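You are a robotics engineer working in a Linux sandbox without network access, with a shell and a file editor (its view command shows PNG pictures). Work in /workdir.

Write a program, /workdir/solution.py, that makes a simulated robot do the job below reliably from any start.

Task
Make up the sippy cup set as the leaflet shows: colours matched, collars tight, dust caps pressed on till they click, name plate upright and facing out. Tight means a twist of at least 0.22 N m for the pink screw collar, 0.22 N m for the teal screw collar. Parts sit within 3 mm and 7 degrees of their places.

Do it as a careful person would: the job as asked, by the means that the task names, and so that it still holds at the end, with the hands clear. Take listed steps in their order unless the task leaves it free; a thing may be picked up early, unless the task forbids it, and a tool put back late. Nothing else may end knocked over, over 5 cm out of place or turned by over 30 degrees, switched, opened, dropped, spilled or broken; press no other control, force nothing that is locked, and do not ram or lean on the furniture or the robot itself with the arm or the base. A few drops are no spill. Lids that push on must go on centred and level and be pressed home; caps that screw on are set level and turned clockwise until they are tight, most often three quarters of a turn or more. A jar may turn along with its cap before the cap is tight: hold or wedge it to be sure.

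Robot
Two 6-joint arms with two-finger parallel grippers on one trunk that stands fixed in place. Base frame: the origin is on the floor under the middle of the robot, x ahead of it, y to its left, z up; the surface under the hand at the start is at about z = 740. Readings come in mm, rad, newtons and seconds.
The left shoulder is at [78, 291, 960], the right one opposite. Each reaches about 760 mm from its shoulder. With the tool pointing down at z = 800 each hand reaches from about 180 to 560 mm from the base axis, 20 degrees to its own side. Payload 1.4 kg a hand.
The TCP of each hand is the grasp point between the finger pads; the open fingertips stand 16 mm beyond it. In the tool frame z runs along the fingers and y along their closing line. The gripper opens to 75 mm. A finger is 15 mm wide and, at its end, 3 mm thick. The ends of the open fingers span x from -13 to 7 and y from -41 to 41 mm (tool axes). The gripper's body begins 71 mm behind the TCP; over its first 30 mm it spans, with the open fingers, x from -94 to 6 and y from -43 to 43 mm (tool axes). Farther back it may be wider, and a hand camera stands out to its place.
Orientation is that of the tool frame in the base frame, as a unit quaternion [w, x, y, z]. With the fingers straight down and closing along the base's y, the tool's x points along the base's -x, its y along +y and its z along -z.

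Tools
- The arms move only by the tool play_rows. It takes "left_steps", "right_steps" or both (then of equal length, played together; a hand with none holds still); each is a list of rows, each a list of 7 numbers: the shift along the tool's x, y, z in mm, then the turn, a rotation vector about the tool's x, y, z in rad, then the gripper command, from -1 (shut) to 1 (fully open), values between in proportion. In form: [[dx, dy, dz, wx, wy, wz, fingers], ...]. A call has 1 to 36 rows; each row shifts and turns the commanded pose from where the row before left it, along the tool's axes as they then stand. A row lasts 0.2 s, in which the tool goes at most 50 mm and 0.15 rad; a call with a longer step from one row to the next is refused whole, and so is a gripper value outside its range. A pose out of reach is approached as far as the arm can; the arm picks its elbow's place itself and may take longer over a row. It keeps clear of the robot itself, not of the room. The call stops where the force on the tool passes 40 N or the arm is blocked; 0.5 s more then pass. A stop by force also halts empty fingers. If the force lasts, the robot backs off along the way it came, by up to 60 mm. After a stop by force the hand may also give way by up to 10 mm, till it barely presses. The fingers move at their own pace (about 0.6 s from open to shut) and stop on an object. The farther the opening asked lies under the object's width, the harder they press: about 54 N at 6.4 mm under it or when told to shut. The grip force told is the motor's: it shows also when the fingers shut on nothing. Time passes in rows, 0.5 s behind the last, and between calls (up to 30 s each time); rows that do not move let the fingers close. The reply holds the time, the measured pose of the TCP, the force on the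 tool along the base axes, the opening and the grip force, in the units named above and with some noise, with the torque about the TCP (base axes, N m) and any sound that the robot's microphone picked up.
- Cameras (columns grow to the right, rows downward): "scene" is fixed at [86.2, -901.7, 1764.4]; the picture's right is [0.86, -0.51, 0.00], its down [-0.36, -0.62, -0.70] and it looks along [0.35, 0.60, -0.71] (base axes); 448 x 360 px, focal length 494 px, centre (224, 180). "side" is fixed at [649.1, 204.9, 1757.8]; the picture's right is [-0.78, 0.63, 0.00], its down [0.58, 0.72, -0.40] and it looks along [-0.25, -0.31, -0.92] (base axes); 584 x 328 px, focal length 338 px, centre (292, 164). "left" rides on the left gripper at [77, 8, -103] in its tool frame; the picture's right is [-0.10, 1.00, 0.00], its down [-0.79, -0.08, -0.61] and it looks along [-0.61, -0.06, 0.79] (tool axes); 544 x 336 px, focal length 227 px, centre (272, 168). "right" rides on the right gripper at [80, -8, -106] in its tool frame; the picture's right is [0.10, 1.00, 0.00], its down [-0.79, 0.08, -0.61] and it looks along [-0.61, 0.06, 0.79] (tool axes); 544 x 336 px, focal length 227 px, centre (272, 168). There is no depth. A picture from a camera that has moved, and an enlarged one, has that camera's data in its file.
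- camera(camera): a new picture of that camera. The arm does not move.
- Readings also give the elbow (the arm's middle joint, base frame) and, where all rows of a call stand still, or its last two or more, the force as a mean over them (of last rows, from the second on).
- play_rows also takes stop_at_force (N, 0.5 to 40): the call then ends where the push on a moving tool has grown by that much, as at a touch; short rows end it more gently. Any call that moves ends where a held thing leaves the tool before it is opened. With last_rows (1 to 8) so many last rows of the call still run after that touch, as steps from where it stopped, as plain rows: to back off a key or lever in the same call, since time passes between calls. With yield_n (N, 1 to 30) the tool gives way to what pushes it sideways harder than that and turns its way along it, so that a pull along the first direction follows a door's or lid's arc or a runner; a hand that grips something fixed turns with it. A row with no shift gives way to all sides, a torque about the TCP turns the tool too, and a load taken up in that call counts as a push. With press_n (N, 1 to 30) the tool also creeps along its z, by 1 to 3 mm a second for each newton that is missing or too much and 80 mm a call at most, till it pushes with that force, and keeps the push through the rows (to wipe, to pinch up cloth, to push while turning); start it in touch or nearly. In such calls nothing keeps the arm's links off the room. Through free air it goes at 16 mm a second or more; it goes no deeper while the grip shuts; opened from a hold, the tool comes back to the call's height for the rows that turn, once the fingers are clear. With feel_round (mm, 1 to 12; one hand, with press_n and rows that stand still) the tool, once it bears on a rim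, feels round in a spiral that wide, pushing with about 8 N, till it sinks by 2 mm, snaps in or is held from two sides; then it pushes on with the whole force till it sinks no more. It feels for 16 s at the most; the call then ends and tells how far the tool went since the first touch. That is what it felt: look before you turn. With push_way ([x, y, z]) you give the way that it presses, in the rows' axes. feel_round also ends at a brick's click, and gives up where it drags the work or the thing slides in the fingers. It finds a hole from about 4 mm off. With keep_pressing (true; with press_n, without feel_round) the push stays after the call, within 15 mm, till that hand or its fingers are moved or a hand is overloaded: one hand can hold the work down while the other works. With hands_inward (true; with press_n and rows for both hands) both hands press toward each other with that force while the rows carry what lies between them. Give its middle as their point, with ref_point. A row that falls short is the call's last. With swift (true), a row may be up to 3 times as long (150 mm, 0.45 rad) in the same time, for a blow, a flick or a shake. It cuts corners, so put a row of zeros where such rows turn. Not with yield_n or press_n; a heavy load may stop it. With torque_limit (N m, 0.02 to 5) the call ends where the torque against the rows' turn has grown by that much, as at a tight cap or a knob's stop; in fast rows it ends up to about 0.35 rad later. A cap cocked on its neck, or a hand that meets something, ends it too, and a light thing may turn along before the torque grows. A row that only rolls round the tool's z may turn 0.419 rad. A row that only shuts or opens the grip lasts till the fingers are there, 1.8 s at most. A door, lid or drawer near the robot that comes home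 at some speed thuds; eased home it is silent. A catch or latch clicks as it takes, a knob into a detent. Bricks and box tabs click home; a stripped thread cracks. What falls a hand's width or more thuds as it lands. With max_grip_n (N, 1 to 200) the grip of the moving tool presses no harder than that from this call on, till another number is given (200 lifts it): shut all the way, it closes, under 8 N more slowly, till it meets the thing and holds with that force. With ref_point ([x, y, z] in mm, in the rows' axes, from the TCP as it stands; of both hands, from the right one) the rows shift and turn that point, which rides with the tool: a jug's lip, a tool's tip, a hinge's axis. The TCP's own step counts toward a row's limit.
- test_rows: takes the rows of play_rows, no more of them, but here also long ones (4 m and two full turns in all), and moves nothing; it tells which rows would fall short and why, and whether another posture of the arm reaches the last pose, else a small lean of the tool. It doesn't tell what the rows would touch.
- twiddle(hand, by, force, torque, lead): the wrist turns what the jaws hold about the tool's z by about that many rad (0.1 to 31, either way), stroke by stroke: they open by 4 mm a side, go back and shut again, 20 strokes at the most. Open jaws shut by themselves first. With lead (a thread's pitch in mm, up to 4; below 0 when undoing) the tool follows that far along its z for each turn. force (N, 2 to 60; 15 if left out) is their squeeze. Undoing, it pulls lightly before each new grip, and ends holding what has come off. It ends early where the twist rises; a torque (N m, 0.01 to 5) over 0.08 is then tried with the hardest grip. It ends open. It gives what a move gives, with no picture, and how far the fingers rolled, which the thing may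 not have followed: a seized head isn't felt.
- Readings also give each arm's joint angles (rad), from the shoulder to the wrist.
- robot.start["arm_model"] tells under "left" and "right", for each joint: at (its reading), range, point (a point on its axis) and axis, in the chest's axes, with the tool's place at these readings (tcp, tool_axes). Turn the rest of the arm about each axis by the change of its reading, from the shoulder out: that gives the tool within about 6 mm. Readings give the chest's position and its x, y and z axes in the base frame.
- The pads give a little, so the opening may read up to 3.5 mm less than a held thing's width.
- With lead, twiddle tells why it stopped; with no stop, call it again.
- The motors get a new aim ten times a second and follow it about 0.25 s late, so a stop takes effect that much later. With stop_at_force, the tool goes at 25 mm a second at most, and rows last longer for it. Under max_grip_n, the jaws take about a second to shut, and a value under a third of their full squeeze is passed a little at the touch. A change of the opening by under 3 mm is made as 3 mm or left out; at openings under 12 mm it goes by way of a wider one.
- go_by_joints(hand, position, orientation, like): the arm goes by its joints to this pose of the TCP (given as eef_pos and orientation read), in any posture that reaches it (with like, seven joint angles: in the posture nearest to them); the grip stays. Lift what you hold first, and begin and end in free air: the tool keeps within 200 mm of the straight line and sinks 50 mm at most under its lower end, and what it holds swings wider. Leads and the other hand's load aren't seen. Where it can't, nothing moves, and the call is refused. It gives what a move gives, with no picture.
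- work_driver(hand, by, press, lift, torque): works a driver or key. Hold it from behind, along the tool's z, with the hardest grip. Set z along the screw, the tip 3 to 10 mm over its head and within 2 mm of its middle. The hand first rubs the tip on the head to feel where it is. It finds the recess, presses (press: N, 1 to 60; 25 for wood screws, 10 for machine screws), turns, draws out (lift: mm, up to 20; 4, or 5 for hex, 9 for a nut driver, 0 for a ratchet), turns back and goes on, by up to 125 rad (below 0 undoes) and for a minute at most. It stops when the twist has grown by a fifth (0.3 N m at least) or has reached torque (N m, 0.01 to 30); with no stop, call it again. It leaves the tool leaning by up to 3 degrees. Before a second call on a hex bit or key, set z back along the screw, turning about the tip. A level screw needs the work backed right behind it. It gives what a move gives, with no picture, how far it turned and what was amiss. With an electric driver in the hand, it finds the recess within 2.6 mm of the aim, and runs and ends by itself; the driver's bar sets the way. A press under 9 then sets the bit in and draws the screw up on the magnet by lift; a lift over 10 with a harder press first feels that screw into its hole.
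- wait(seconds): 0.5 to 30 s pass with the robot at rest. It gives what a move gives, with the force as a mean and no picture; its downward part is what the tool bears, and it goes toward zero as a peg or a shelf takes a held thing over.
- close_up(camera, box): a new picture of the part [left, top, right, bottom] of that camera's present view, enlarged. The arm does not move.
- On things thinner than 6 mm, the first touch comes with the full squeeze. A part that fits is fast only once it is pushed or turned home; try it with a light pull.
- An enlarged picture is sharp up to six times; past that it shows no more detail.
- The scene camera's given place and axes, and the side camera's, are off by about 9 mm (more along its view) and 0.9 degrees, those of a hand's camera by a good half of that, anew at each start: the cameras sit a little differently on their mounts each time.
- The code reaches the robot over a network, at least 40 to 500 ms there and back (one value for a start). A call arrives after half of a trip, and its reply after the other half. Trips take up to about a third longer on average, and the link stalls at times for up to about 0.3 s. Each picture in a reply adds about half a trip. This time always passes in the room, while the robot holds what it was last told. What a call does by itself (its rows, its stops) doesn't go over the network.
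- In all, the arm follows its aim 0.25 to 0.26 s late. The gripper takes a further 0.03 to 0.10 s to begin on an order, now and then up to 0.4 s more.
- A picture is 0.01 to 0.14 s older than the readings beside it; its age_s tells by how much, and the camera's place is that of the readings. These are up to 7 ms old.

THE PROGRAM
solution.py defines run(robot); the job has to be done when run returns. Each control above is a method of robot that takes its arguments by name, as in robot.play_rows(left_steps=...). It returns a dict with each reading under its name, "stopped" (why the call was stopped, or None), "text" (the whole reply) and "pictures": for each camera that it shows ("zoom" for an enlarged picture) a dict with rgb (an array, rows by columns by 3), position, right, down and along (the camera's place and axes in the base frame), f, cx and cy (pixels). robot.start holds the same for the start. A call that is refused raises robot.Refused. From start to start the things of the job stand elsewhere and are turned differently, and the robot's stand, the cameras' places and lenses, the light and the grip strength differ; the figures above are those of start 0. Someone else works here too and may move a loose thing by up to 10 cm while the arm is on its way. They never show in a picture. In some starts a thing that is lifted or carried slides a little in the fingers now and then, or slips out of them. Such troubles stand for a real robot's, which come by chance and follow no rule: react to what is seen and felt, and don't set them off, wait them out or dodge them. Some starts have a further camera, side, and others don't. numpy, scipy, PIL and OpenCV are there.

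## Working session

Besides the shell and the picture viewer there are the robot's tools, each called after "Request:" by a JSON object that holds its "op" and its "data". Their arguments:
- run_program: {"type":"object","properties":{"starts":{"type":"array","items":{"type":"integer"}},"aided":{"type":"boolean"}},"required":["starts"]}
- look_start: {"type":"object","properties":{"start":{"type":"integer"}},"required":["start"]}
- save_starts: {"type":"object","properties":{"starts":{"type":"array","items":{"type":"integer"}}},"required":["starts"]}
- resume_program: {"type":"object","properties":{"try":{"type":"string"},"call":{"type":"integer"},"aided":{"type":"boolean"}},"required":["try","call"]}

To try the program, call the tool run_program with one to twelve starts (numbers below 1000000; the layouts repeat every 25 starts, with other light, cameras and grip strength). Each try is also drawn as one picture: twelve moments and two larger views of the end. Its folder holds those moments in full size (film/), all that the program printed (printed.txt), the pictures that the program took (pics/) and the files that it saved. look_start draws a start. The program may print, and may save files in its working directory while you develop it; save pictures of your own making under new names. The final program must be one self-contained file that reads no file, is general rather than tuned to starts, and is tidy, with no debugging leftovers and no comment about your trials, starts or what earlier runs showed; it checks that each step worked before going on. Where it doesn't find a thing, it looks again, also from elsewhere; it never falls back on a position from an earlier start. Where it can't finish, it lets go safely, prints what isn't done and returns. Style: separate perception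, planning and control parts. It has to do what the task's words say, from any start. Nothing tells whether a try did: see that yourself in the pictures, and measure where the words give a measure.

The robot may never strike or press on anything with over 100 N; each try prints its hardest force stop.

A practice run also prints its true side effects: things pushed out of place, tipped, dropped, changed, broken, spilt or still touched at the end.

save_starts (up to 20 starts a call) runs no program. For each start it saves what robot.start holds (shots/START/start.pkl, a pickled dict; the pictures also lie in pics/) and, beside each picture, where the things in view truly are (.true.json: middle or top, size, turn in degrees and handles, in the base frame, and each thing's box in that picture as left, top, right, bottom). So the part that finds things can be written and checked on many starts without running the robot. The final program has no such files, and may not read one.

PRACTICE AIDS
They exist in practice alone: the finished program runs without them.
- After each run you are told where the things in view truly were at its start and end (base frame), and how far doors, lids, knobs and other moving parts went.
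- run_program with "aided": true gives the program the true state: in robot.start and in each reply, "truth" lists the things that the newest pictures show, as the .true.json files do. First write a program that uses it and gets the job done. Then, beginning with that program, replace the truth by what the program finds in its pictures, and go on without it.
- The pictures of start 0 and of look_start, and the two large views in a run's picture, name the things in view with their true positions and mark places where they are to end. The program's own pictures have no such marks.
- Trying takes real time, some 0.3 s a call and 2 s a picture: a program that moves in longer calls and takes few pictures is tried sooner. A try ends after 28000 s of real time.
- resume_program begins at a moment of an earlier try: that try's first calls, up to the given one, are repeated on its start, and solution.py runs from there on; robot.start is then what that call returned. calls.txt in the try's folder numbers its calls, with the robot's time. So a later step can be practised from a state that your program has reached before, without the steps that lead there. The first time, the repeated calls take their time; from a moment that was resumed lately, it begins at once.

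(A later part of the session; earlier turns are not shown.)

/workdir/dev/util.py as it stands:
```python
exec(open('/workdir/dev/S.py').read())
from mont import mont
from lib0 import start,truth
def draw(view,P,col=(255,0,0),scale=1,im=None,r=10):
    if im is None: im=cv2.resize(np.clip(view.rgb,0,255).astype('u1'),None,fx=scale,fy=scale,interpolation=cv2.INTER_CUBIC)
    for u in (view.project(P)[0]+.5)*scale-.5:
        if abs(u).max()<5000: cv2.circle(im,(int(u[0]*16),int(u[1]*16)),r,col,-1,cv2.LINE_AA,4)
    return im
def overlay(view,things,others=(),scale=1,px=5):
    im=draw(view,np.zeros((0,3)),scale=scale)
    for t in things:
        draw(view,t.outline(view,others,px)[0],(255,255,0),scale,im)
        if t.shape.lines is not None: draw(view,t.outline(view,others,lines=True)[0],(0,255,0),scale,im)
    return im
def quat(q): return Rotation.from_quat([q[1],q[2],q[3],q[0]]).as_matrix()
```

```bash
cd /workdir; cat src/72_hand.py src/74_skills.py src/80_job.py src/90_run.py
```

```text
# ======================================================================
# Control: a hand, moved by where it truly is.
# ======================================================================

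class Mishap(Exception):
    """A step did not go as planned; the job takes stock and tries again."""


class Hand:
    """An arm with its gripper and its camera.

    A held thing has its pose in the tool frame. A seat is a pose in the frame of an anchor, the thing it is on.
    """

    def __init__(self, robot, side, scene):
        self.side, self.sign, self.scene = side, 1 if side == "left" else -1, scene
        self.arm = Arm(robot, side)
        self.eye = Eye(robot, self.arm, scene)
        self.planner = Planner(self.arm.linkage, scene)
        self.grasp = self.handling = self.held = self.source = None
        self.grip_gap, self.parked = 0.0, False

    @property
    def load(self):
        """The held thing as it lies in the room."""
        return self.held.at(self.eye.tool @ self.held.pose)

    def look(self, target=None, steps=(), spot=None):
        if not self.eye.look(target, self.held, steps, spot):
            raise Mishap(f"the {target.name} is not where it should be")

    def check(self, stopped):
        """Raises a mishap if a move that should have met nothing lost its load or was stopped."""
        if self.held and self.arm.gap < 0.6 * self.grip_gap:
            name, self.held = self.held.name, None
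            raise Mishap(f"the {name} slipped out of the fingers")
        if stopped:
            raise Mishap(f"the {self.side} arm was stopped: {stopped}")

    # ---- moving

    def follow(self, tools, pace):
        self.check(self.arm.go([self.eye.reading_for(tool) for tool in tools], pace=pace))

    def glide(self, tool, within=1.0):
        """Goes straight to a pose and settles on it."""
        wanted = self.eye.reading_for(tool)
        for _ in range(7):
            miss = difference(wanted, self.arm.reading)
            if length(miss[:3] * [1, 1, 0.7]) < within and length(miss[3:]) < max(within, 0.8) * DEG:
                return
            self.check(self.arm.go([wanted], pace=14.0))
        if length(difference(wanted, self.arm.reading)[:3]) > within + 5:
            raise Mishap(f"the {self.side} arm falls short")

    def travel(self, tool, within=2.0):
        """Goes to a pose through free air."""
        body = gripper_skin(round(self.arm.gap))
        path = self.planner.path(self.eye.tool, tool, np.vstack([body, self.held.skin[::3]]) if self.held else body)
        if path is None:
            raise Mishap(f"the {self.side} arm has no free way")
        self.eye.fix, self.parked = np.eye(4), False
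        self.follow(path, 40.0)
        self.glide(tool, within)

    def park(self):
        if not self.parked:
            self.travel(pointing((230, self.sign * 430, 1000), self.sign * 0.5, 0), within=15)
            self.parked = True

    def open(self, gap=OPENING):
        self.held, jaws = None, 2 * gap / OPENING - 1
        if jaws != self.arm.jaws:
            self.arm.jaws = jaws
            self.check(self.arm.play(rest=2))

    def inspect(self, thing, viewpoint, steps=()):
        self.open()
        self.travel(viewpoint, within=6)
        self.look(thing, steps)

    # ---- taking

    def approach(self, thing, grasp):
        """Brings the fingers to a thing, making sure on the way of where it lies."""
        planned, self.handling = thing.pose @ grasp.tool, HANDLING[thing.kind]
        self.open(grasp.opening)
        self.travel(backed(planned, self.handling.stand_off), within=3)
        for distance in (14, 0):
            self.look(thing, () if thing.name in self.scene.riders else PUSHED)
            miss = difference(thing.pose @ grasp.tool, planned)
            if length(miss[:3]) > 10 or length(miss[3:]) > 12 * DEG:
                raise Mishap(f"the {thing.name} lies differently")
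            self.grasp = grasp
            self.glide(backed(thing.pose @ grasp.tool, distance), within=1.5 if distance else 1.0)

    def grip(self, thing, grasp, force):
        self.approach(thing, grasp)
        self.arm.jaws = -1.0
        self.check(self.arm.play(rest=3, max_grip_n=force))
        self.grip_gap = self.arm.gap
        if not max(grasp.width - 5, 1) < self.grip_gap < grasp.width + 5:
            raise Mishap(f"the fingers missed the {thing.name}")

    def withdraw(self):
        """Opens the fingers and backs them away from what they were at."""
        grasp, self.grasp = self.grasp, None
        if grasp:
            self.open(grasp.opening)
            self.glide(backed(self.eye.tool, self.handling.stand_off), within=3)

    def take(self, thing, grasp):
        """Grips a thing and lifts it."""
        self.grip(thing, grasp, HANDLING[thing.kind].squeeze)
        held = inv(self.eye.tool) @ thing.pose
        held = shifted(held, [0, -apply(held @ grasp.tool, PAD_MIDDLE)[1], 0])
        swing = 0.7 if thing.kind == "plate" else 4
        self.held, self.source = thing.at(held, spread((1.5, 0.7, 1.5), (2.5, swing, 1.5))), thing.pose
        self.scene.remove(thing)
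        self.glide(shifted(self.eye.tool, UP * self.handling.lift), within=3)
        self.look()

    # ---- setting down

    def best_hold(self, pose, spin=True):
        """The cost of setting the held thing down at a pose, and which of its like ways round is best for that."""
        kind = self.held.kind
        yaws = np.arange(0, 360, 360 if not spin or kind == "plate" else 5 if kind in ROUND else 180) * DEG
        holds = [self.grasp.as_held(self.held.pose @ level_frame(0, 0, 0, yaw)) for yaw in yaws]
        thing = self.held.at(shifted(pose, UP * self.handling.drop))
        cost, hold = self.planner.best(thing, holds, self.handling.lift - self.handling.drop, slack=1.0)
        return cost, inv(hold.tool)

    def over(self, anchor, seat, height):
        """The tool pose that has the held thing at a height over a seat."""
        return shifted(anchor.pose @ seat, UP * height) @ inv(self.held.pose)

    def look_at_seat(self, anchor, seat):
        steps = () if anchor.name in self.scene.riders else PUSHED
        self.look(None if anchor.kind == "board" else anchor, steps, (anchor.pose @ seat)[:3, 3])

    def line_up(self, anchor, seat, height, within):
        """Brings the held thing to a height over its seat, by sight."""
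        for _ in range(4):
            self.look_at_seat(anchor, seat)
            miss = difference(shifted(anchor.pose @ seat, UP * height), self.load.pose)
            askew = length(miss[3:5] if self.held.kind in ROUND else miss[3:])
            if length(miss[:2]) < within and abs(miss[2]) < 2 and askew < 1.5 * DEG:
                return
            if askew > 10 * DEG and np.isinf(self.best_hold(anchor.pose @ seat, spin=False)[0]):
                raise Mishap(f"the {self.held.name} has swung round in the fingers")
            self.glide(self.over(anchor, seat, height), within=0.8 * within)

    def lower(self, anchor, seat, height, firmness=15.0):
        """Lowers the held thing over its seat in short steps, until it is borne up that firmly. Tells if it got down."""
        wanted, sag = self.eye.reading_for(self.over(anchor, seat, height)), self.arm.sag
        fall, free = self.arm.reading[2, 3] - wanted[2, 3], self.arm.force[2]
        for i, above in enumerate(np.linspace(fall, 0, int(abs(fall) / 3.2) + 2)[1:]):
            self.check(self.arm.go([shifted(wanted, UP * above)], pace=2.5))
            free = free if i else max(free, self.arm.force[2])
            if self.arm.force[2] > free + firmness:
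                self.arm.sag = sag
                return False
        return True

    def drop_in(self, anchor, seat, firmness):
        self.line_up(anchor, seat, self.handling.entry, 2.0 if anchor.kind == "board" else 0.8)
        self.lower(anchor, seat, self.handling.drop, firmness)

    def slot_in(self, anchor, seat, firmness):
        """Feels one lower corner of the plate into its slot, slides it to the slot's end and lowers the other one."""
        end = np.sign(apply(inv(self.held.pose), CAMERA_AT)[0])

        def cocked(degrees, inside, aside=0.0):
            swung = turned(np.eye(4), [0, end * degrees * DEG, 0], [end * PLATE_SIZE[0] / 2, 0, 0])
            return seat @ shifted(swung, [-end * inside, aside, 0])

        self.line_up(anchor, cocked(7, 4), self.handling.entry, 0.8)
        zigzag = [(cocked(7, 4, (-1) ** i * (1 + i / 4)), height) for i, height in enumerate(np.arange(15, 8, -0.6))]
        for stops in (zigzag + [(cocked(7, 4), 8)], [(cocked(7, -2.5), 8)], [(cocked(2, -2.5), 8)]):
            with self.arm.touching():
                self.follow([self.over(anchor, *stop) for stop in stops], 2.5)
        self.lower(anchor, cocked(0, -0.5), self.handling.drop, firmness)

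    def set_down(self, anchor, seat):
        """Carries the held thing to a seat and lets go of it there. Gives the thing as it then lies."""
        cost, self.held.pose = self.best_hold(anchor.pose @ seat)
        if np.isinf(cost):
            raise Mishap(f"the {self.held.name} cannot be set down as it is held")
        self.travel(self.over(anchor, seat, self.handling.lift))
        self.line_up(anchor, seat, self.handling.lift, 1.5)
        self.lower(anchor, seat, self.handling.entry)
        for firmness in (7, 10, 13):
            (self.slot_in if self.held.kind == "plate" else self.drop_in)(anchor, seat, firmness)
            self.look_at_seat(anchor, seat)
            if sits(self.load, shifted(anchor.pose @ seat, UP * self.handling.drop)):
                thing = self.scene.put(self.held.at(anchor.pose @ seat, spread(1.5, 3)))
                self.withdraw()
                return thing
            height = (self.load.pose - anchor.pose @ seat)[2, 3]
            self.glide(shifted(self.eye.tool, UP * max(self.handling.entry - height, 4)), within=2)
        self.glide(shifted(self.eye.tool, UP * (self.handling.lift - self.handling.entry)), within=2)
        raise Mishap(f"the {self.held.name} will not go home")

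    def abandon(self):
        """Lowers the held thing until it meets something, and lets go."""
        self.arm.play([shifted(self.arm.aim, UP * (TABLE_Z - self.load.skin[:, 2].min()))], 5.0, stop_at_force=8)
        self.withdraw()
# ======================================================================
# Control: screwing a collar down, turning a ring and pressing a cap on.
# ======================================================================

TIGHT_TWIST = 0.22
STROKE = 150 * DEG
# The collar runs down under a light press. Under the hard one, the cup's foot takes more than the tight twist.
LIGHT_PRESS, HARD_PRESS, CAP_PRESS = 14.0, 31.0, 36.0


class Thread:
    """What has been felt while screwing one collar down. Twists count from that of free running."""

    RUN_IN, LONGEST_RUN = 120 * DEG, 620 * DEG

    def __init__(self):
        self.angle, self.running, self.twists = 0.0, [], []

    def note(self, step, twist):
        self.angle += step
        if self.angle <= self.RUN_IN:
            self.running.append(twist)
        else:
            self.twists.append(twist - np.median(self.running))

    @property
    def snug(self):
        return self.angle > self.LONGEST_RUN or max(self.twists, default=0) > 0.6 * TIGHT_TWIST

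    @property
    def tight(self):
        twists = np.array(self.twists) / TIGHT_TWIST
        return np.sum(twists > 1.3) >= 2 or np.any(twists > 1.8)


def screw(hand, collar, grasp, angle, thread):
    """One clockwise stroke on a collar, pressing it down so that the cup stays. It ends early when it is tight."""
    hand.grip(collar, grasp, 45)
    arm, start, axis, turn = hand.arm, hand.eye.tool, collar.middle, 0.0

    def tool():
        return shifted(turned(start, -UP * turn, axis), -UP * THREAD_PITCH * turn / (2 * np.pi))

    with arm.touching():
        waited, stopped = 0, None
        while turn < angle and not (thread.tight or stopped):
            press, step = (HARD_PRESS, 4 * DEG) if thread.snug else (LIGHT_PRESS, 10 * DEG)
            waited = waited + 1 if arm.force[2] < press - 5 and waited < 5 else 0
            step = 0.0 if waited else min(step, angle - turn)
            turn += step
            stopped = arm.bear(hand.eye.reading_for(tool()), press, torque_limit=0.6)
            if step:
                thread.note(step, arm.moment[2] + np.cross((hand.eye.tool[:3, 3] - axis) / 1000, arm.force)[2])
    hand.follow([tool()], 5.0)
    hand.withdraw()


def swivel(hand, ring, grasp, angle):
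    """Turns a ring on its cup."""
    hand.grip(ring, grasp, 10)
    angles = np.linspace(0, angle, int(abs(angle) / (8 * DEG)) + 2)[1:]
    tools = [turned(hand.eye.tool, UP * a, ring.middle) for a in angles]
    hand.follow(tools, 8.0)
    hand.glide(tools[-1])
    hand.withdraw()


def press_on(hand, cap, poke):
    """Presses a cap down with shut fingertips, ever harder, until it clicks."""
    hand.approach(cap, poke)
    arm, clicks, over = hand.arm, hand.arm.clicks, hand.eye.tool
    with arm.touching():
        for _ in range(10):
            if arm.bear(hand.eye.reading_for(over), CAP_PRESS) or arm.clicks > clicks:
                break
        else:
            arm.go([shifted(arm.reading, -6 * UP)], pace=6.0)
    hand.follow([over], 8.0)
    hand.withdraw()
# ======================================================================
# The job.
# ======================================================================

# Where each hand looks from: x, y to its own side, z, yaw to its own side and outward tilt in degrees.
LOOKOUTS = [(305, 250, 980, 0, 0), (305, 430, 980, 10, 0), (305, 70, 980, -10, 3),
            (440, 250, 975, 0, 25), (430, 70, 975, -10, 25), (440, 420, 975, 5, 25)]
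MOST_MOVES, MOST_MISHAPS = 24, 5


class Job:
    """Each step is a method that makes one move toward its end and tells whether that is reached."""

    def __init__(self, robot):
        self.scene = Scene()
        self.hands = {side: Hand(robot, side, self.scene) for side in ("left", "right")}
        self.planners = {side: hand.planner for side, hand in self.hands.items()}
        self.threads, self.clicks = {}, {}

    def use(self, side):
        """Gives a hand, with the other one out of its way."""
        for hand in self.hands.values():
            if hand.side != side:
                hand.park()
        return self.hands[side]

    def choose(self, plan, what):
        """The hand for which a planning function gives the least cost, and what it planned."""
        plans = {side: plan(planner) for side, planner in self.planners.items()}
        side = min(plans, key=lambda s: plans[s][0] + 2 * self.hands[s].parked)
        if np.isinf(plans[side][0]):
            raise Mishap(f"no hand can {what}")
        return self.use(side), plans[side][1]

    # ---- taking stock

    def shoot(self, hand, swerve=0):
        """Pictures of a hand's side of the table, each with the arm's reading."""
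        hand.open()
        shots = []
        for x, y, z, yaw, tilt in LOOKOUTS:
            tool = pointing((x, hand.sign * y - 1.5 * swerve, z), (hand.sign * yaw + swerve) * DEG, tilt * DEG)
            if np.isfinite(hand.planner.strain(tool[None], slack=1.0)[0]):
                hand.travel(tool, within=25)
                shots.append((hand.eye.picture(), hand.arm.reading))
        return shots

    def overviews(self, swerve):
        return [hand.eye.overview(*shot) for hand in map(self.use, self.hands) for shot in self.shoot(hand, swerve)]

    def first_views(self):
        """Looks the table over with both hands, and learns the cameras, the board's place and the clutter."""
        shots = []
        for hand in map(self.use, self.hands):
            own = self.shoot(hand)
            hand.eye.adapt([picture for picture, _ in own])
            shots += [(hand.eye, picture, reading) for picture, reading in own]
        self.scene.put(Thing("board", "board", guess_board([eye.view(picture) for eye, picture, _ in shots])))
        views = [eye.overview(picture, reading) for eye, picture, reading in shots]
        self.scene.clutter = Clutter(views)
        return views

    def survey(self):
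        """Finds all the loose things. Where a part is missing, it looks from other sides as well."""
        views = self.overviews(0) if "board" in self.scene.things else self.first_views()
        self.scene.take_stock(views)
        for swerve in (35, -35):
            if any(thing.kind != "block" for thing in self.scene.missing()):
                views += self.overviews(swerve)
                self.scene.take_stock(views)

    def part(self, name):
        if name not in self.scene.things:
            raise Mishap(f"the {name} is not to be seen")
        return self.scene.things[name]

    def inspect(self, thing, steps=(), axis=None):
        hand, viewpoint = self.choose(lambda planner: planner.viewpoint(thing, axis), f"look at the {thing.name}")
        hand.inspect(thing, viewpoint, steps)

    # ---- steps

    def seat(self, kind, colour):
        """What a part goes on, and its pose in the frame of that."""
        self.scene.carry_riders()
        if kind == "plate":
            return self.part("stand"), frame((0, SLOT_Y, SLOT_FLOOR))
        if kind == "cup":
            return self.part("stand"), frame((*WELLS[colour], WELL_FLOOR))
        anchor, height = SEATS[kind]
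        return self.part(f"{colour} {anchor}"), frame(UP * height)

    def place(self, kind, colour):
        """Brings a part to its seat, by way of other places and the other hand if need be."""
        thing = self.part(f"{colour} {kind}".strip())
        if thing.name in self.scene.riders:
            return True
        anchor, seat = self.seat(kind, colour)
        if not sits(thing, anchor.pose @ seat):
            move = plan_move(thing, anchor.pose @ seat, self.scene, self.planners)
            if move is None:
                raise Mishap(f"no hand can bring the {thing.name} to its place")
            hand = self.use(move.side)
            hand.take(thing, move.grasp)
            if not move.final:
                self.put_by(hand, move.pose)
                return False
            thing = hand.set_down(anchor, seat)
            if kind != "plate" and hand.eye.look(thing, steps=ASKEW) and sits(thing, anchor.pose @ seat):
                return self.mount(thing, colour)
        self.inspect(thing, ASKEW, thing.pose[:3, 1] if kind == "plate" else None)
        return sits(thing, anchor.pose @ seat) and self.mount(thing, colour)

    def mount(self, thing, colour):
        anchor, seat = self.seat(thing.kind, colour)
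        self.scene.mount(thing, anchor.pose @ seat)
        return True

    def put_by(self, hand, pose):
        anchor = support(pose, self.scene)
        thing = hand.set_down(anchor, inv(anchor.pose) @ pose)
        hand.look(thing, ASKEW)
        self.scene.put(stood(thing, self.scene.others(thing)))

    def screw_on(self, colour):
        name = f"{colour} collar"
        if name not in self.scene.riders:
            self.threads[colour] = Thread()
        if not self.place("collar", colour):
            return False
        collar, cup, thread = self.part(name), self.part(f"{colour} cup"), self.threads[colour]
        hand, (grasp, angle) = self.choose(lambda planner: planner.turn(collar, -STROKE), f"turn the {name}")
        screw(hand, collar, grasp, -angle, thread)
        hand.look(collar)
        height = (collar.pose - cup.pose)[2, 3]
        self.scene.mount(collar, shifted(cup.pose, UP * height))
        if thread.tight and height > COLLAR_DOWN + 3:
            thread.twists.clear()
        return thread.tight

    def square_ring(self, colour):
        """Turns a ring until its handles run along the stand."""
        ring = self.part(f"{colour} ring")
        self.inspect(ring, SPUN)
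        angle = wrap(heading(self.part("stand").pose) - heading(ring.pose), np.pi)
        cup, seat = self.seat("ring", colour)
        self.scene.mount(ring, turned(cup.pose @ seat, -UP * angle))
        if abs(angle) < 3 * DEG:
            return True
        hand, (grasp, angle) = self.choose(lambda planner: planner.turn(ring, angle), f"turn the {ring.name}")
        swivel(hand, ring, grasp, angle)
        self.scene.mount(ring, turned(ring.pose, UP * angle))
        return False

    def cap_on(self, colour):
        name = f"{colour} cap"
        self.clicks.setdefault(colour, self.clicks_heard())
        if not self.place("cap", colour):
            return False
        cap = self.part(name)
        if self.clicks_heard() == self.clicks[colour]:
            hand, poke = self.choose(lambda planner: planner.best(cap, POKES), f"press the {name}")
            press_on(hand, cap, poke)
        if self.clicks_heard() == self.clicks[colour]:
            del self.scene.riders[name]
            raise Mishap(f"the {name} did not click")
        return True

    def clicks_heard(self):
        return sum(hand.arm.clicks for hand in self.hands.values())

    # ---- carrying the steps out

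    def free_hands(self):
        """Sets down whatever is held and backs both hands off."""
        for hand in self.hands.values():
            if hand.held:
                stations = sorted(way_stations(hand.load, self.scene), key=lambda pose: hand.best_hold(pose)[0])
                for pose in stations[:2] + [hand.source]:
                    with contextlib.suppress(Mishap):
                        if hand.held:
                            self.put_by(hand, pose)
            with contextlib.suppress(Mishap):
                if hand.held:
                    hand.abandon()
                hand.withdraw()

    def achieve(self, step, *args):
        """Repeats a step until it is done, taking stock after each mishap. Tells whether it got done."""
        mishaps, unsure = 0, "board" not in self.scene.things
        for _ in range(MOST_MOVES):
            try:
                if unsure:
                    self.survey()
                unsure = False
                if step(*args):
                    return True
            except Mishap as mishap:
                print(f"Taking stock: {mishap}.")
                self.free_hands()
                mishaps, unsure = mishaps + 1, True
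                if mishaps == MOST_MISHAPS:
                    break
        return False

    def make_up(self):
        """Does the leaflet's steps in their order. Gives those that are not done."""
        stages = [("put the {} cup into its well", functools.partial(self.place, "cup"), COLOURS),
                  ("put on the {} handle ring", functools.partial(self.place, "ring"), COLOURS),
                  ("put a spout on the {} cup", functools.partial(self.place, "spout"), COLOURS),
                  ("screw the {} collar tight", self.screw_on, COLOURS),
                  ("turn the {} handles along the stand", self.square_ring, COLOURS),
                  ("put the name plate into its slot", functools.partial(self.place, "plate"), [""]),
                  ("press on the {} dust cap", self.cap_on, COLOURS),
                  ("leave the {} handles along the stand", self.square_ring, COLOURS)]
        undone, stuck = [], set()
        for words, step, colours in stages:
            for colour in colours:
                if colour in stuck or not self.achieve(step, colour):
                    undone.append(words.format(colour))
                    if step != self.square_ring:
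                        stuck.add(colour)
        return undone

    def clear_off(self):
        self.free_hands()
        for hand in self.hands.values():
            with contextlib.suppress(Mishap):
                hand.park()
def run(robot):
    job = Job(robot)
    try:
        undone = job.make_up()
    finally:
        job.clear_off()
    print("Not done: " + "; ".join(undone) + "." if undone else "The sippy cup set is made up.")
```

```bash
cd /workdir; cat dev/x_dbg.py dev/t_plan.py dev/t_find3.py dev/lib0.py dev/lg.sh dev/show.py dev/build.py dev/S.py
```

```text
import pickle,time,traceback,os,sys
np.set_printoptions(precision=1,suppress=True,linewidth=200,legacy="1.25")
LOGF=open('log.txt','w');PICS=[];CALLS=[0];TRUTH={};Q={}
def log(*a): print('[%d]'%CALLS[0],*a,file=LOGF,flush=True)
class Spy:
    def __init__(s,r): s.r=r;s.start=r.start;s.Refused=r.Refused
    def __getattr__(s,n):
        f=getattr(s.r,n)
        def g(**k):
            CALLS[0]+=1;o=f(**k)
            for t in o.get('truth') or []: TRUTH[t['name']+(str(round(t['centre'][1]/60)) if 'spout' in t['name'] or 'block' in t['name'] else '')]=t
            if n not in('camera','close_up'):
                sd='left' if 'left_steps' in k else 'right';Q['clock']=o['clock']
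                extra=[l for l in o['text'].split('\n') if l and not l.startswith(('clock','left_','right_','chest','truth','left joints','right joints'))]
                log('   ',n,sd[0],len(k.get(sd+'_steps',[])),{a:b for a,b in k.items() if 'steps' not in a} or '',np.array(o[sd+'_eef_pos']),'F',np.array(o[sd+'_contact_force']),'M',o[sd+'_moment'],'gap',o[sd+'_finger_gap'],o[sd+'_grip_force'],o['stopped'] or '',' '.join(extra)[:400])
            return o
        return g
def _draw(im,view,P,col):
    for u in view.project(P)[0]:
        if abs(u).max()<5000: cv2.circle(im,(int(u[0]*16),int(u[1]*16)),14,col,-1,cv2.LINE_AA,4)
def snap(view,things,others,label):
    im=np.clip(view.rgb,0,255).astype('u1')
    for t,c in zip(things,((255,255,0),(255,0,0),(0,255,0),(0,255,0))):
        if t: _draw(im,view,t.outline(view,others,9)[0],c)
    cv2.putText(im,'%d %s'%(CALLS[0],label),(4,16),0,.5,(0,255,255),1);os.makedirs('dbg',exist_ok=True);cv2.imwrite('dbg/%04d.jpg'%CALLS[0],im[:,:,::-1])
def D(A,B): return difference(A,B)*[1,1,1,57.3,57.3,57.3]
def pack(v): return (cv2.imencode('.png',np.clip(v.rgb,0,255).astype('u1'))[1],v.f,v.centre,v.pose)
def things_of(sc): return [(t.name,t.kind,t.pose,t.doubt,t.colour) for t in sc.others()]
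_track=track
def track(thing,steps,views,*a):
    p=thing.pose;r=_track(thing,steps,views,*a);Q['stand' if len(views)==1 else 'target']=(round(r[0],2),D(thing.pose,p));return r
_th=track_held
def track_held(*a):
    r=_th(*a);Q['held']=round(r[0],2);return r
_cu=Eye.close_up
def close_up(self,view,P):
    z=_cu(self,view,P);Q['views']=[z,view];return z
Eye.close_up=close_up
_look=Eye.look
def look(self,target=None,held=None,steps=(),spot=None):
    t0=self.tool;p0=target and target.pose;h0=held and held.pose;before=things_of(self.scene)
    for k in('stand','target','held'): Q.pop(k,None)
    ok=_look(self,target,held,steps,spot);views=Q['views'];load=held and held.at(self.tool@held.pose)
    s=Q.get('stand');t=Q.get('target')
    log('look',self.arm.side[0],'' if ok else 'FAIL','dtool',D(self.tool,t0)[:3],*(('|',target.name,t[0],t[1],target.pose[:3,3]) if t else ()),*(('| stand',s[0],s[1][[0,1,5]]) if s else ()),*(('| held',Q['held'],D(held.pose,h0)) if held else ()))
    snap(views[0],[target,load],self.scene.others()+([load] if load else []),'%s %s'%(target and target.name,t and t[0]))
    PICS.append(dict(call=CALLS[0],views=[pack(v) for v in views],mount=self.calibration.mount,gap=self.arm.gap,target=target and target.name,held=held and (held.name,held.kind,held.pose,held.colour,h0,held.doubt),things=things_of(self.scene),before=before,p0=p0))
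    return ok
Eye.look=look
def _wrap(cls,name,fmt):
    f=cls[name] if isinstance(cls,dict) else getattr(cls,name)
    def g(*a,**k):
        log('>',name,fmt(*a))
        try: return f(*a,**k)
        except Mishap as e: log('! ',name,e);raise
    if isinstance(cls,dict): cls[name]=g
    else: setattr(cls,name,g)
_wrap(Hand,'approach',lambda s,t,g:(s.side,t.name,g.family,t.pose[:3,3],round(lean(t.pose)/DEG)))
_wrap(Hand,'line_up',lambda s,a,seat,h,w:(h,w))
_wrap(Hand,'lower',lambda s,a,seat,h,*f:(h,f,'miss',D(shifted(a.pose@seat,UP*h),s.load.pose)))
_wrap(Hand,'set_down',lambda s,a,seat:(a.name,(a.pose@seat)[:3,3]))
_wrap(Hand,'withdraw',lambda s:s.side if s.grasp else '-')
_wrap(Hand,'travel',lambda s,T,*a:(s.side,T[:3,3]))
_wrap(Job,'survey',lambda s:'')
_wrap(Job,'inspect',lambda s,t,*a:t.name)
_wrap(globals(),'screw',lambda h,c,g,a,t:(c.name,g.family,round(a/DEG),round(t.angle/DEG)))
_wrap(globals(),'swivel',lambda h,c,g,a:(c.name,g.family,round(a/DEG)))
_wrap(globals(),'press_on',lambda h,c,g:(c.name,g.family))
_note=Thread.note
def note(self,step,twist):
    _note(self,step,twist);log('twist',round(self.angle/DEG),'%.2f'%twist,'run %.2f'%np.median(self.running),'snug'*self.snug,'TIGHT'*bool(self.tight))
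Thread.note=note
_sits=sits
def sits(t,p):
    r=_sits(t,p)
    if length((t.pose-p)[:3,3])<40: log('sits',t.name,r,D(t.pose,p))
    return r
_find=Scene.find
def find(self,thing,views):
    was=self.things.get(thing.name);was=was and was.pose;_find(self,thing,views);t=self.things.get(thing.name)
    if was is None or t is None or length((was-t.pose)[:3,3])>3: log('find',thing.name,t and t.pose[:3,3],t and round(lean(t.pose)/DEG),'was',None if was is None else was[:3,3])
Scene.find=find
_stock=Scene.take_stock
def take_stock(self,views):
    pickle.dump(([(*pack(v),v.mount) for v in views],things_of(self),self.riders,self.clutter.outside),open('survey_%d.pkl'%CALLS[0],'wb'));_stock(self,views)
Scene.take_stock=take_stock
_ach=Job.achieve
def achieve(self,step,*a):
    nm=(step.args[0] if hasattr(step,'args') else step.__name__)+' '+a[0]
    if SKIP:
        if SKIP[0]==nm: SKIP.pop()
        return True
    log('STEP',nm);r=_ach(self,step,*a);log('DONE' if r else 'FAILED',nm,'clock',Q.get('clock'));save_state(self,nm);return r
Job.achieve=achieve;SKIP=[]
_fh=Job.free_hands
def free_hands(self):
    e=sys.exc_info()[1]
    if e: log('MISHAP',e)
    _fh(self)
Job.free_hands=free_hands
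def save_state(job,tag):
    S=dict(things=things_of(job.scene),riders=job.scene.riders,clutter=job.scene.clutter.outside,call=CALLS[0],hands={},tag=tag)
    for s,h in job.hands.items():
        c=h.eye.calibration;S['hands'][s]=dict(balance=h.eye.balance,told=c.told_mount,mount=c.mount,sights=c.sights,solver=c.solver,weights=getattr(c,'weights',None),fix=h.eye.fix,aim=h.arm.aim,sag=h.arm.sag,jaws=h.arm.jaws,parked=h.parked)
    pickle.dump(S,open('state_%d.pkl'%CALLS[0],'wb'))
def restore(job,S):
    job.scene.things={a[0]:Thing(*a) for a in S['things']};job.scene.clutter.outside=S['clutter'];job.scene.riders=S['riders']
    for s,h in job.hands.items():
        d=S['hands'][s];c=h.eye.calibration;h.eye.balance=d['balance'];c.told_mount=d['told'];c.mount=d['mount'];c.sights=d['sights'];c.solver=d['solver'];c.weights=d['weights'];h.eye.fix=d['fix'];h.arm.aim=d['aim'];h.arm.jaws=d['jaws'];h.arm.sag=d['sag'];h.parked=d['parked']
def load_state(robot,run,call):
    S=pickle.load(open(f'/workdir/runs/{run}/state_{call}.pkl','rb'));now=robot.start;robot.start=st=pickle.load(open(f'/workdir/runs/{run}/start.pkl','rb'));job=Job(robot);robot.start=now
    pickle.dump(st,open('start.pkl','wb'));restore(job,S);CALLS[0]=S['call'];SKIP.append(S['tag']);o=robot.wait(seconds=0.5)
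    for h in job.hands.values(): h.arm.note(o)
    return job
_run=run
def main(robot): _run(robot)
def resume(robot,run,call):
    job=load_state(robot,run,call);print(job.make_up());job.clear_off()
def run(robot):
    robot=Spy(robot);t0=time.time()
    if 'arm_model' in robot.start: pickle.dump(robot.start,open('start.pkl','wb'))
    try: main(robot)
    except Exception: log(traceback.format_exc());print(traceback.format_exc()[-600:])
    pickle.dump(PICS,open('looks.pkl','wb'));log('T',time.time()-t0,'cpu',time.process_time())
def tr(n):
    t=TRUTH.get(n);return t and (t['centre'],t['yaw'],t['tilt'])
from t_h import *
st=start(0);chest=frame(st['chest position'],np.array(st['chest axes']).T)
def world(n):
    views,board=cached(n);sc=Scene();sc.clutter=Clutter(views)
    sc.things={a[0]:Thing(*a) for a in pickle.load(open('/workdir/tmp/world_%d.pkl'%n,'rb'))}
    if 'plate' not in sc.things: sc.put(Thing('plate','plate',board.pose@frame(HOLDER_AT),colour='purple'))
    return sc
def dry(sc):
    PL={s:Planner(Linkage(st['arm_model'][s],chest),sc) for s in('left','right')};S=sc.things['stand'].pose;o='';t0=time.time()
    for nm in ['teal cup','pink cup','teal ring','pink ring','teal spout','pink spout','teal collar','pink collar','plate','teal cap','pink cap']:
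        if nm not in sc.things: o+=' | %s MISSING'%nm;continue
        t=sc.things[nm];k=t.kind
        g=S@frame((0,SLOT_Y,SLOT_FLOOR)) if k=='plate' else S@frame((*WELLS[nm[:4]],WELL_FLOOR+{'cup':0,'ring':40.5,'spout':104.3,'collar':105.5,'cap':116}[k]))
        o+=' | '+nm[0]+nm[5:8]+' '
        for i in range(4):
            m=plan_move(t,g,sc,PL)
            if m is None: o+='NONE';break
            f=m.grasp.family;o+=m.side[0]+str(f[1])+('s%d'%f[2] if f[2] else '')+('R' if f[3] else '')+('' if m.final else ',');t.pose=m.pose
            if m.final: break
        t.pose=g
        if k=='collar':
            c,(gr,a)=PL['right'].turn(t,-STROKE);o+=' T%.0f/%s c%.0f'%(-a/DEG,gr and gr.family[1],c);t.pose=shifted(g,-5.5*UP)
            r=sc.things.get(nm[:4]+' ring')
            if r:
                p=r.pose;w=[]
                for a in(-85,-45,-10,45,85):
                    r.pose=turned(p,-UP*a*DEG);c,(gr,b)=PL['right'].turn(r,a*DEG);w.append('%.0f'%(b/DEG))
                r.pose=p;o+=' R'+'/'.join(w)+' v%.0f'%PL['right'].viewpoint(r)[0]
        if k=='cap': c,gr=PL['right'].best(t,POKES);o+=' P%s c%.0f'%(gr.family[1],c)
        if k=='plate': o+=' v%.0f'%PL['right'].viewpoint(t,t.pose[:3,1])[0]
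    return o+' T%.0f'%(time.time()-t0)
if __name__=='__main__':
    for n in NS[int(sys.argv[1])::2]: print(n,dry(world(n)),flush=True)
from t_h import *
NM={'stand':'stand','block':'block','cup':'sippy cup','ring':'ring','spout':'spout','collar':'collar','cap':'dust cap','plate':'plate'}
def compare(sc,n):
    T=truth(n%25);b=[t['centre'] for t in T if 'board' in t['name']] or [[493,-125]]
    W=level_frame(*b[0][:2],749,-90*DEG)@inv(sc.things['board'].pose);o=''
    for th in kit():
        k,c=th.kind,th.colour
        if th.name not in sc.things: o+=f' | {th.name} NONE';continue
        t=sc.things[th.name];m=apply(W,apply(t.pose,[0,0,27]) if k=='ring' else t.middle)
        e=min(((length(m-x['centre']),x.get('tilt',0)) for x in T if NM[k] in x['name'] and 'leaf' not in x['name'] and (c[-4:] not in('pink','teal') or c[-4:] in x['name'])),default=(-1,0))
        if e[0]>3 or abs(lean(t.pose)/DEG-e[1])>5: o+=f' | {th.name} e{e[0]:.0f} t{lean(t.pose)/DEG:.0f}/{e[1]}'
    return o+' plate %s'%(round(heading(sc.things['plate'].pose)/DEG) if 'plate' in sc.things else None)
if __name__=='__main__':
  for n in NS[int(sys.argv[1])::2]:
    views,board=cached(n);t0=time.time();sc=Scene();sc.put(board);sc.clutter=Clutter(views);sc.take_stock(views)
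    print(n,compare(sc,n),'T%.0f'%(time.time()-t0),flush=True)
    pickle.dump([(t.name,t.kind,t.pose,t.doubt,t.colour) for t in sc.others()],open('/workdir/tmp/world_%d.pkl'%n,'wb'))
import json,pickle,glob,numpy as np,cv2
def truth(s):
    T={}
    for f in glob.glob(f'/workdir/shots/{s}/pics/*.true.json'):
        for t in json.load(open(f))['things']:
            T[(t['name'],tuple(t.get('centre',t.get('top',()))))]=t
    return sorted(T.values(),key=lambda t:t['name'])
def start(s): return pickle.load(open(f'/workdir/shots/{s}/start.pkl','rb'))
#!/bin/bash
# lg.sh run from to [noplay]
f=$(ls -d /workdir/runs/$1*|head -1)/log.txt
awk -v a=$2 -v b=$3 '{ if (match($0,/^\[[0-9]+\]/)) n=substr($0,2,RLENGTH-2)+0; if (n>=a && n<=b) print }' $f | ( [ -n "$4" ] && grep -v -E 'play_rows [lr] [0-9]+  \[.*[0-9] +$' || cat ) | sed 's/array//g; s/np.float64//g; s/  */ /g; s/play_rows //; s/\[ /[/g; s/\. / /g; s/[(),]//g' | cut -c1-${W:-220}
import sys,glob,cv2,numpy as np
sys.path.insert(0,'/workdir/dev')
from mont import mont
r=glob.glob('/workdir/runs/%s*'%sys.argv[1])[0];a,b=int(sys.argv[2]),int(sys.argv[3]);sc=float(sys.argv[4]) if len(sys.argv)>4 else .75
F=[f for f in sorted(glob.glob(r+'/dbg/*.jpg')) if a<=int(f[-8:-4])<=b]
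mont([cv2.imread(f)[:,:,::-1] for f in F],int(1650/544/sc),'/workdir/tmp/a.png',sc,['']*len(F))
import glob,sys
def source(upto=99,extra=()):
    fs=[f for f in sorted(glob.glob('/workdir/src/*.py')) if int(f.split('/')[-1][:2])<=upto]
    return '\n\n\n'.join(open(f).read().strip('\n') for f in fs+list(extra))+'\n'
if __name__=='__main__':
    upto=int(sys.argv[1]) if len(sys.argv)>1 else 99
    s=source(upto,sys.argv[2:]); compile(s,'solution.py','exec'); open('/workdir/solution.py','w').write(s); print(len(s.split('\n')),'lines')
# loads all src modules into this namespace (for offline work)
import glob as _g
for _f in sorted(_g.glob('/workdir/src/*.py')): exec(compile(open(_f).read(),_f,'exec'))
import pickle,time,sys,json,os
np.set_printoptions(precision=2,suppress=True,linewidth=200)
```

```bash
cd /workdir/dev; export OMP_NUM_THREADS=1 OPENBLAS_NUM_THREADS=1; cat t_h.py; (timeout 500 python3 t_plan.py 0 > ../tmp/p0.txt 2>&1 &) ; timeout 500 python3 t_plan.py 1 > ../tmp/p1.txt 2>&1; sleep 20; cat ../tmp/p0.txt ../tmp/p1.txt
```

```text
from util import *
def cached(n):
    V,B=pickle.load(open('/workdir/tmp/prep_%s.pkl'%n,'rb'));views=[]
    for rgb,f,c,pose,mount in V:
        v=View(dict(rgb=rgb.astype('f4'),f=f,cx=c[0]+.5,cy=c[1]+.5),pose);v.block_gripper(mount,75);views.append(v)
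    return views,Thing('board','board',B)
NS=[1,8,9,15,103,104,105,107,114,118,122]
if __name__=='__main__':
    ims=[]
    for n in (1,9,114,107):
        views,board=cached(n)
        P=np.stack(np.meshgrid(np.arange(150,800,3.0),np.arange(-700,700,3.0),[745.],indexing='ij'),-1)[:,:,0]
        S=[]
        for v in views:
            uv,d=v.project(P);c=v.sample(v.rgb,uv);c[~(v.shows(P)&(d<600))]=np.nan;S.append(c)
        ims.append(np.nan_to_num(np.nanmedian(S,0)).clip(0,255).astype('u1')[::-1,::-1])
        votes=sum(v.shows(P)*(v.project(P)[1]<520)*v.sample(v.tint('white'),v.project(P+[0,0,7])[0]) for v in views)/(.6+sum(v.shows(P)*(v.project(P)[1]<520) for v in views))
        ims.append(np.dstack([votes*255]*3).astype('u1')[::-1,::-1])
    mont(ims,2,'/workdir/tmp/a.png',1.5)
1  | tcup r35 | pcup r28 | trin r28 | prin l21,r28 | tspo l35,r28 | pspo l63 | tcol r28 T150/28 c3 R-85/-45/-10/45/85 v2 | pcol r28 T141/28 c4 R-85/-45/-10/45/85 v2 | p r20 v3 | tcap r21 P28 c1 | pcap r42 P35 c1 T36
9  | tcup NONE | pcup r35 | trin r28 | prin l28,r49 | tspo l28,r28 | pspo r35 | tcol r28 T131/35 c4 R-85/-45/-10/45/85 v2 | pcol r28 T122/28 c5 R-85/-45/-10/45/85 v2 | p r20 v3 | tcap r28 P28 c1 | pcap r35 P35 c1 T23
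103  | tcup r49 | pcup l49 | trin r42 | prin l42 | tspo l28,r28 | pspo l49 | tcol r28 T131/28 c4 R-85/-45/-10/45/85 v2 | pcol r35 T103/35 c6 R-85/-45/-10/45/85 v2 | p r20 v3 | tcap r28 P28 c1 | pcap l49 P35 c1 T33
105  | tcup r35 | pcup r35 | trin r35 | prin l80R,l42 | tspo l28,r28 | pspo l42 | tcol r28 T131/28 c4 R-85/-45/-10/45/85 v2 | pcol r28 T131/35 c6 R-85/-45/-10/45/85 v2 | p r20 v3 | tcap r28 P28 c1 | pcap l49 P35 c1 T51
8  | tcup r28 | pcup r28 | trin r28 | prin r35 | tspo r49 | pspo r28 | tcol r28 T150/7 c2 R-85/-45/-10/45/85 v2 | pcol r28 T150/14 c2 R-85/-45/-10/45/85 v2 | p r20 v5 | tcap r28 P28 c1 | pcap r28 P28 c1 T21
15  | tcup r28 | pcup r28 | trin r28 | prin r35 | tspo r35 | pspo r35 | tcol r28 T150/14 c2 R-85/-45/-10/45/85 v2 | pcol r28 T150/7 c2 R-85/-45/-10/45/85 v2 | p r20 v3 | tcap r28 P28 c1 | pcap r28 P28 c1 T36
104  | tcup r35 | pcup r28 | trin r28 | prin l42,r28 | tspo l35,r28 | pspo l35,r28 | tcol r28 T131/28 c4 R-85/-45/-10/45/85 v2 | pcol r28 T131/28 c4 R-85/-45/-10/45/85 v2 | p r20 v3 | tcap r28 P28 c1 | pcap r28 P28 c1 T26
107  | tcup r21 | pcup r28 | trin r28 | prin l28,r28 | tspo l28,r28 | pspo l28,r28 | tcol r28 T150/21 c2 R-85/-45/-10/45/85 v2 | pcol r28 T150/14 c2 R-85/-45/-10/45/85 v2 | p r20 v3 | tcap r14 P28 c1 | pcap r28 P28 c1 T33
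118  | tcup r28 | pcup r28 | trin r28 | prin r28 | tspo l28,r28 | pspo l35,r28 | tcol r28 T141/28 c4 R-85/-45/-10/45/85 v2 | pcol r28 T150/14 c2 R-85/-45/-10/45/85 v2 | p r20 v3 | tcap r28 P28 c1 | pcap r28 P28 c1 T21
```

```bash
cd /workdir; cat tmp/p0.txt | tail -2; python3 dev/build.py 99 dev/x_dbg.py; ls runs | tail -5
```

```text
103  | tcup r49 | pcup l49 | trin r42 | prin l42 | tspo l28,r28 | pspo l49 | tcol r28 T131/28 c4 R-85/-45/-10/45/85 v2 | pcol r35 T103/35 c6 R-85/-45/-10/45/85 v2 | p r20 v3 | tcap r28 P28 c1 | pcap l49 P35 c1 T33
105  | tcup r35 | pcup r35 | trin r35 | prin l80R,l42 | tspo l28,r28 | pspo l42 | tcol r28 T131/28 c4 R-85/-45/-10/45/85 v2 | pcol r28 T131/35 c6 R-85/-45/-10/45/85 v2 | p r20 v3 | tcap r28 P28 c1 | pcap l49 P35 c1 T51
2423 lines
016_start0
017_start0
018_start0
019_start0
020_start0
```

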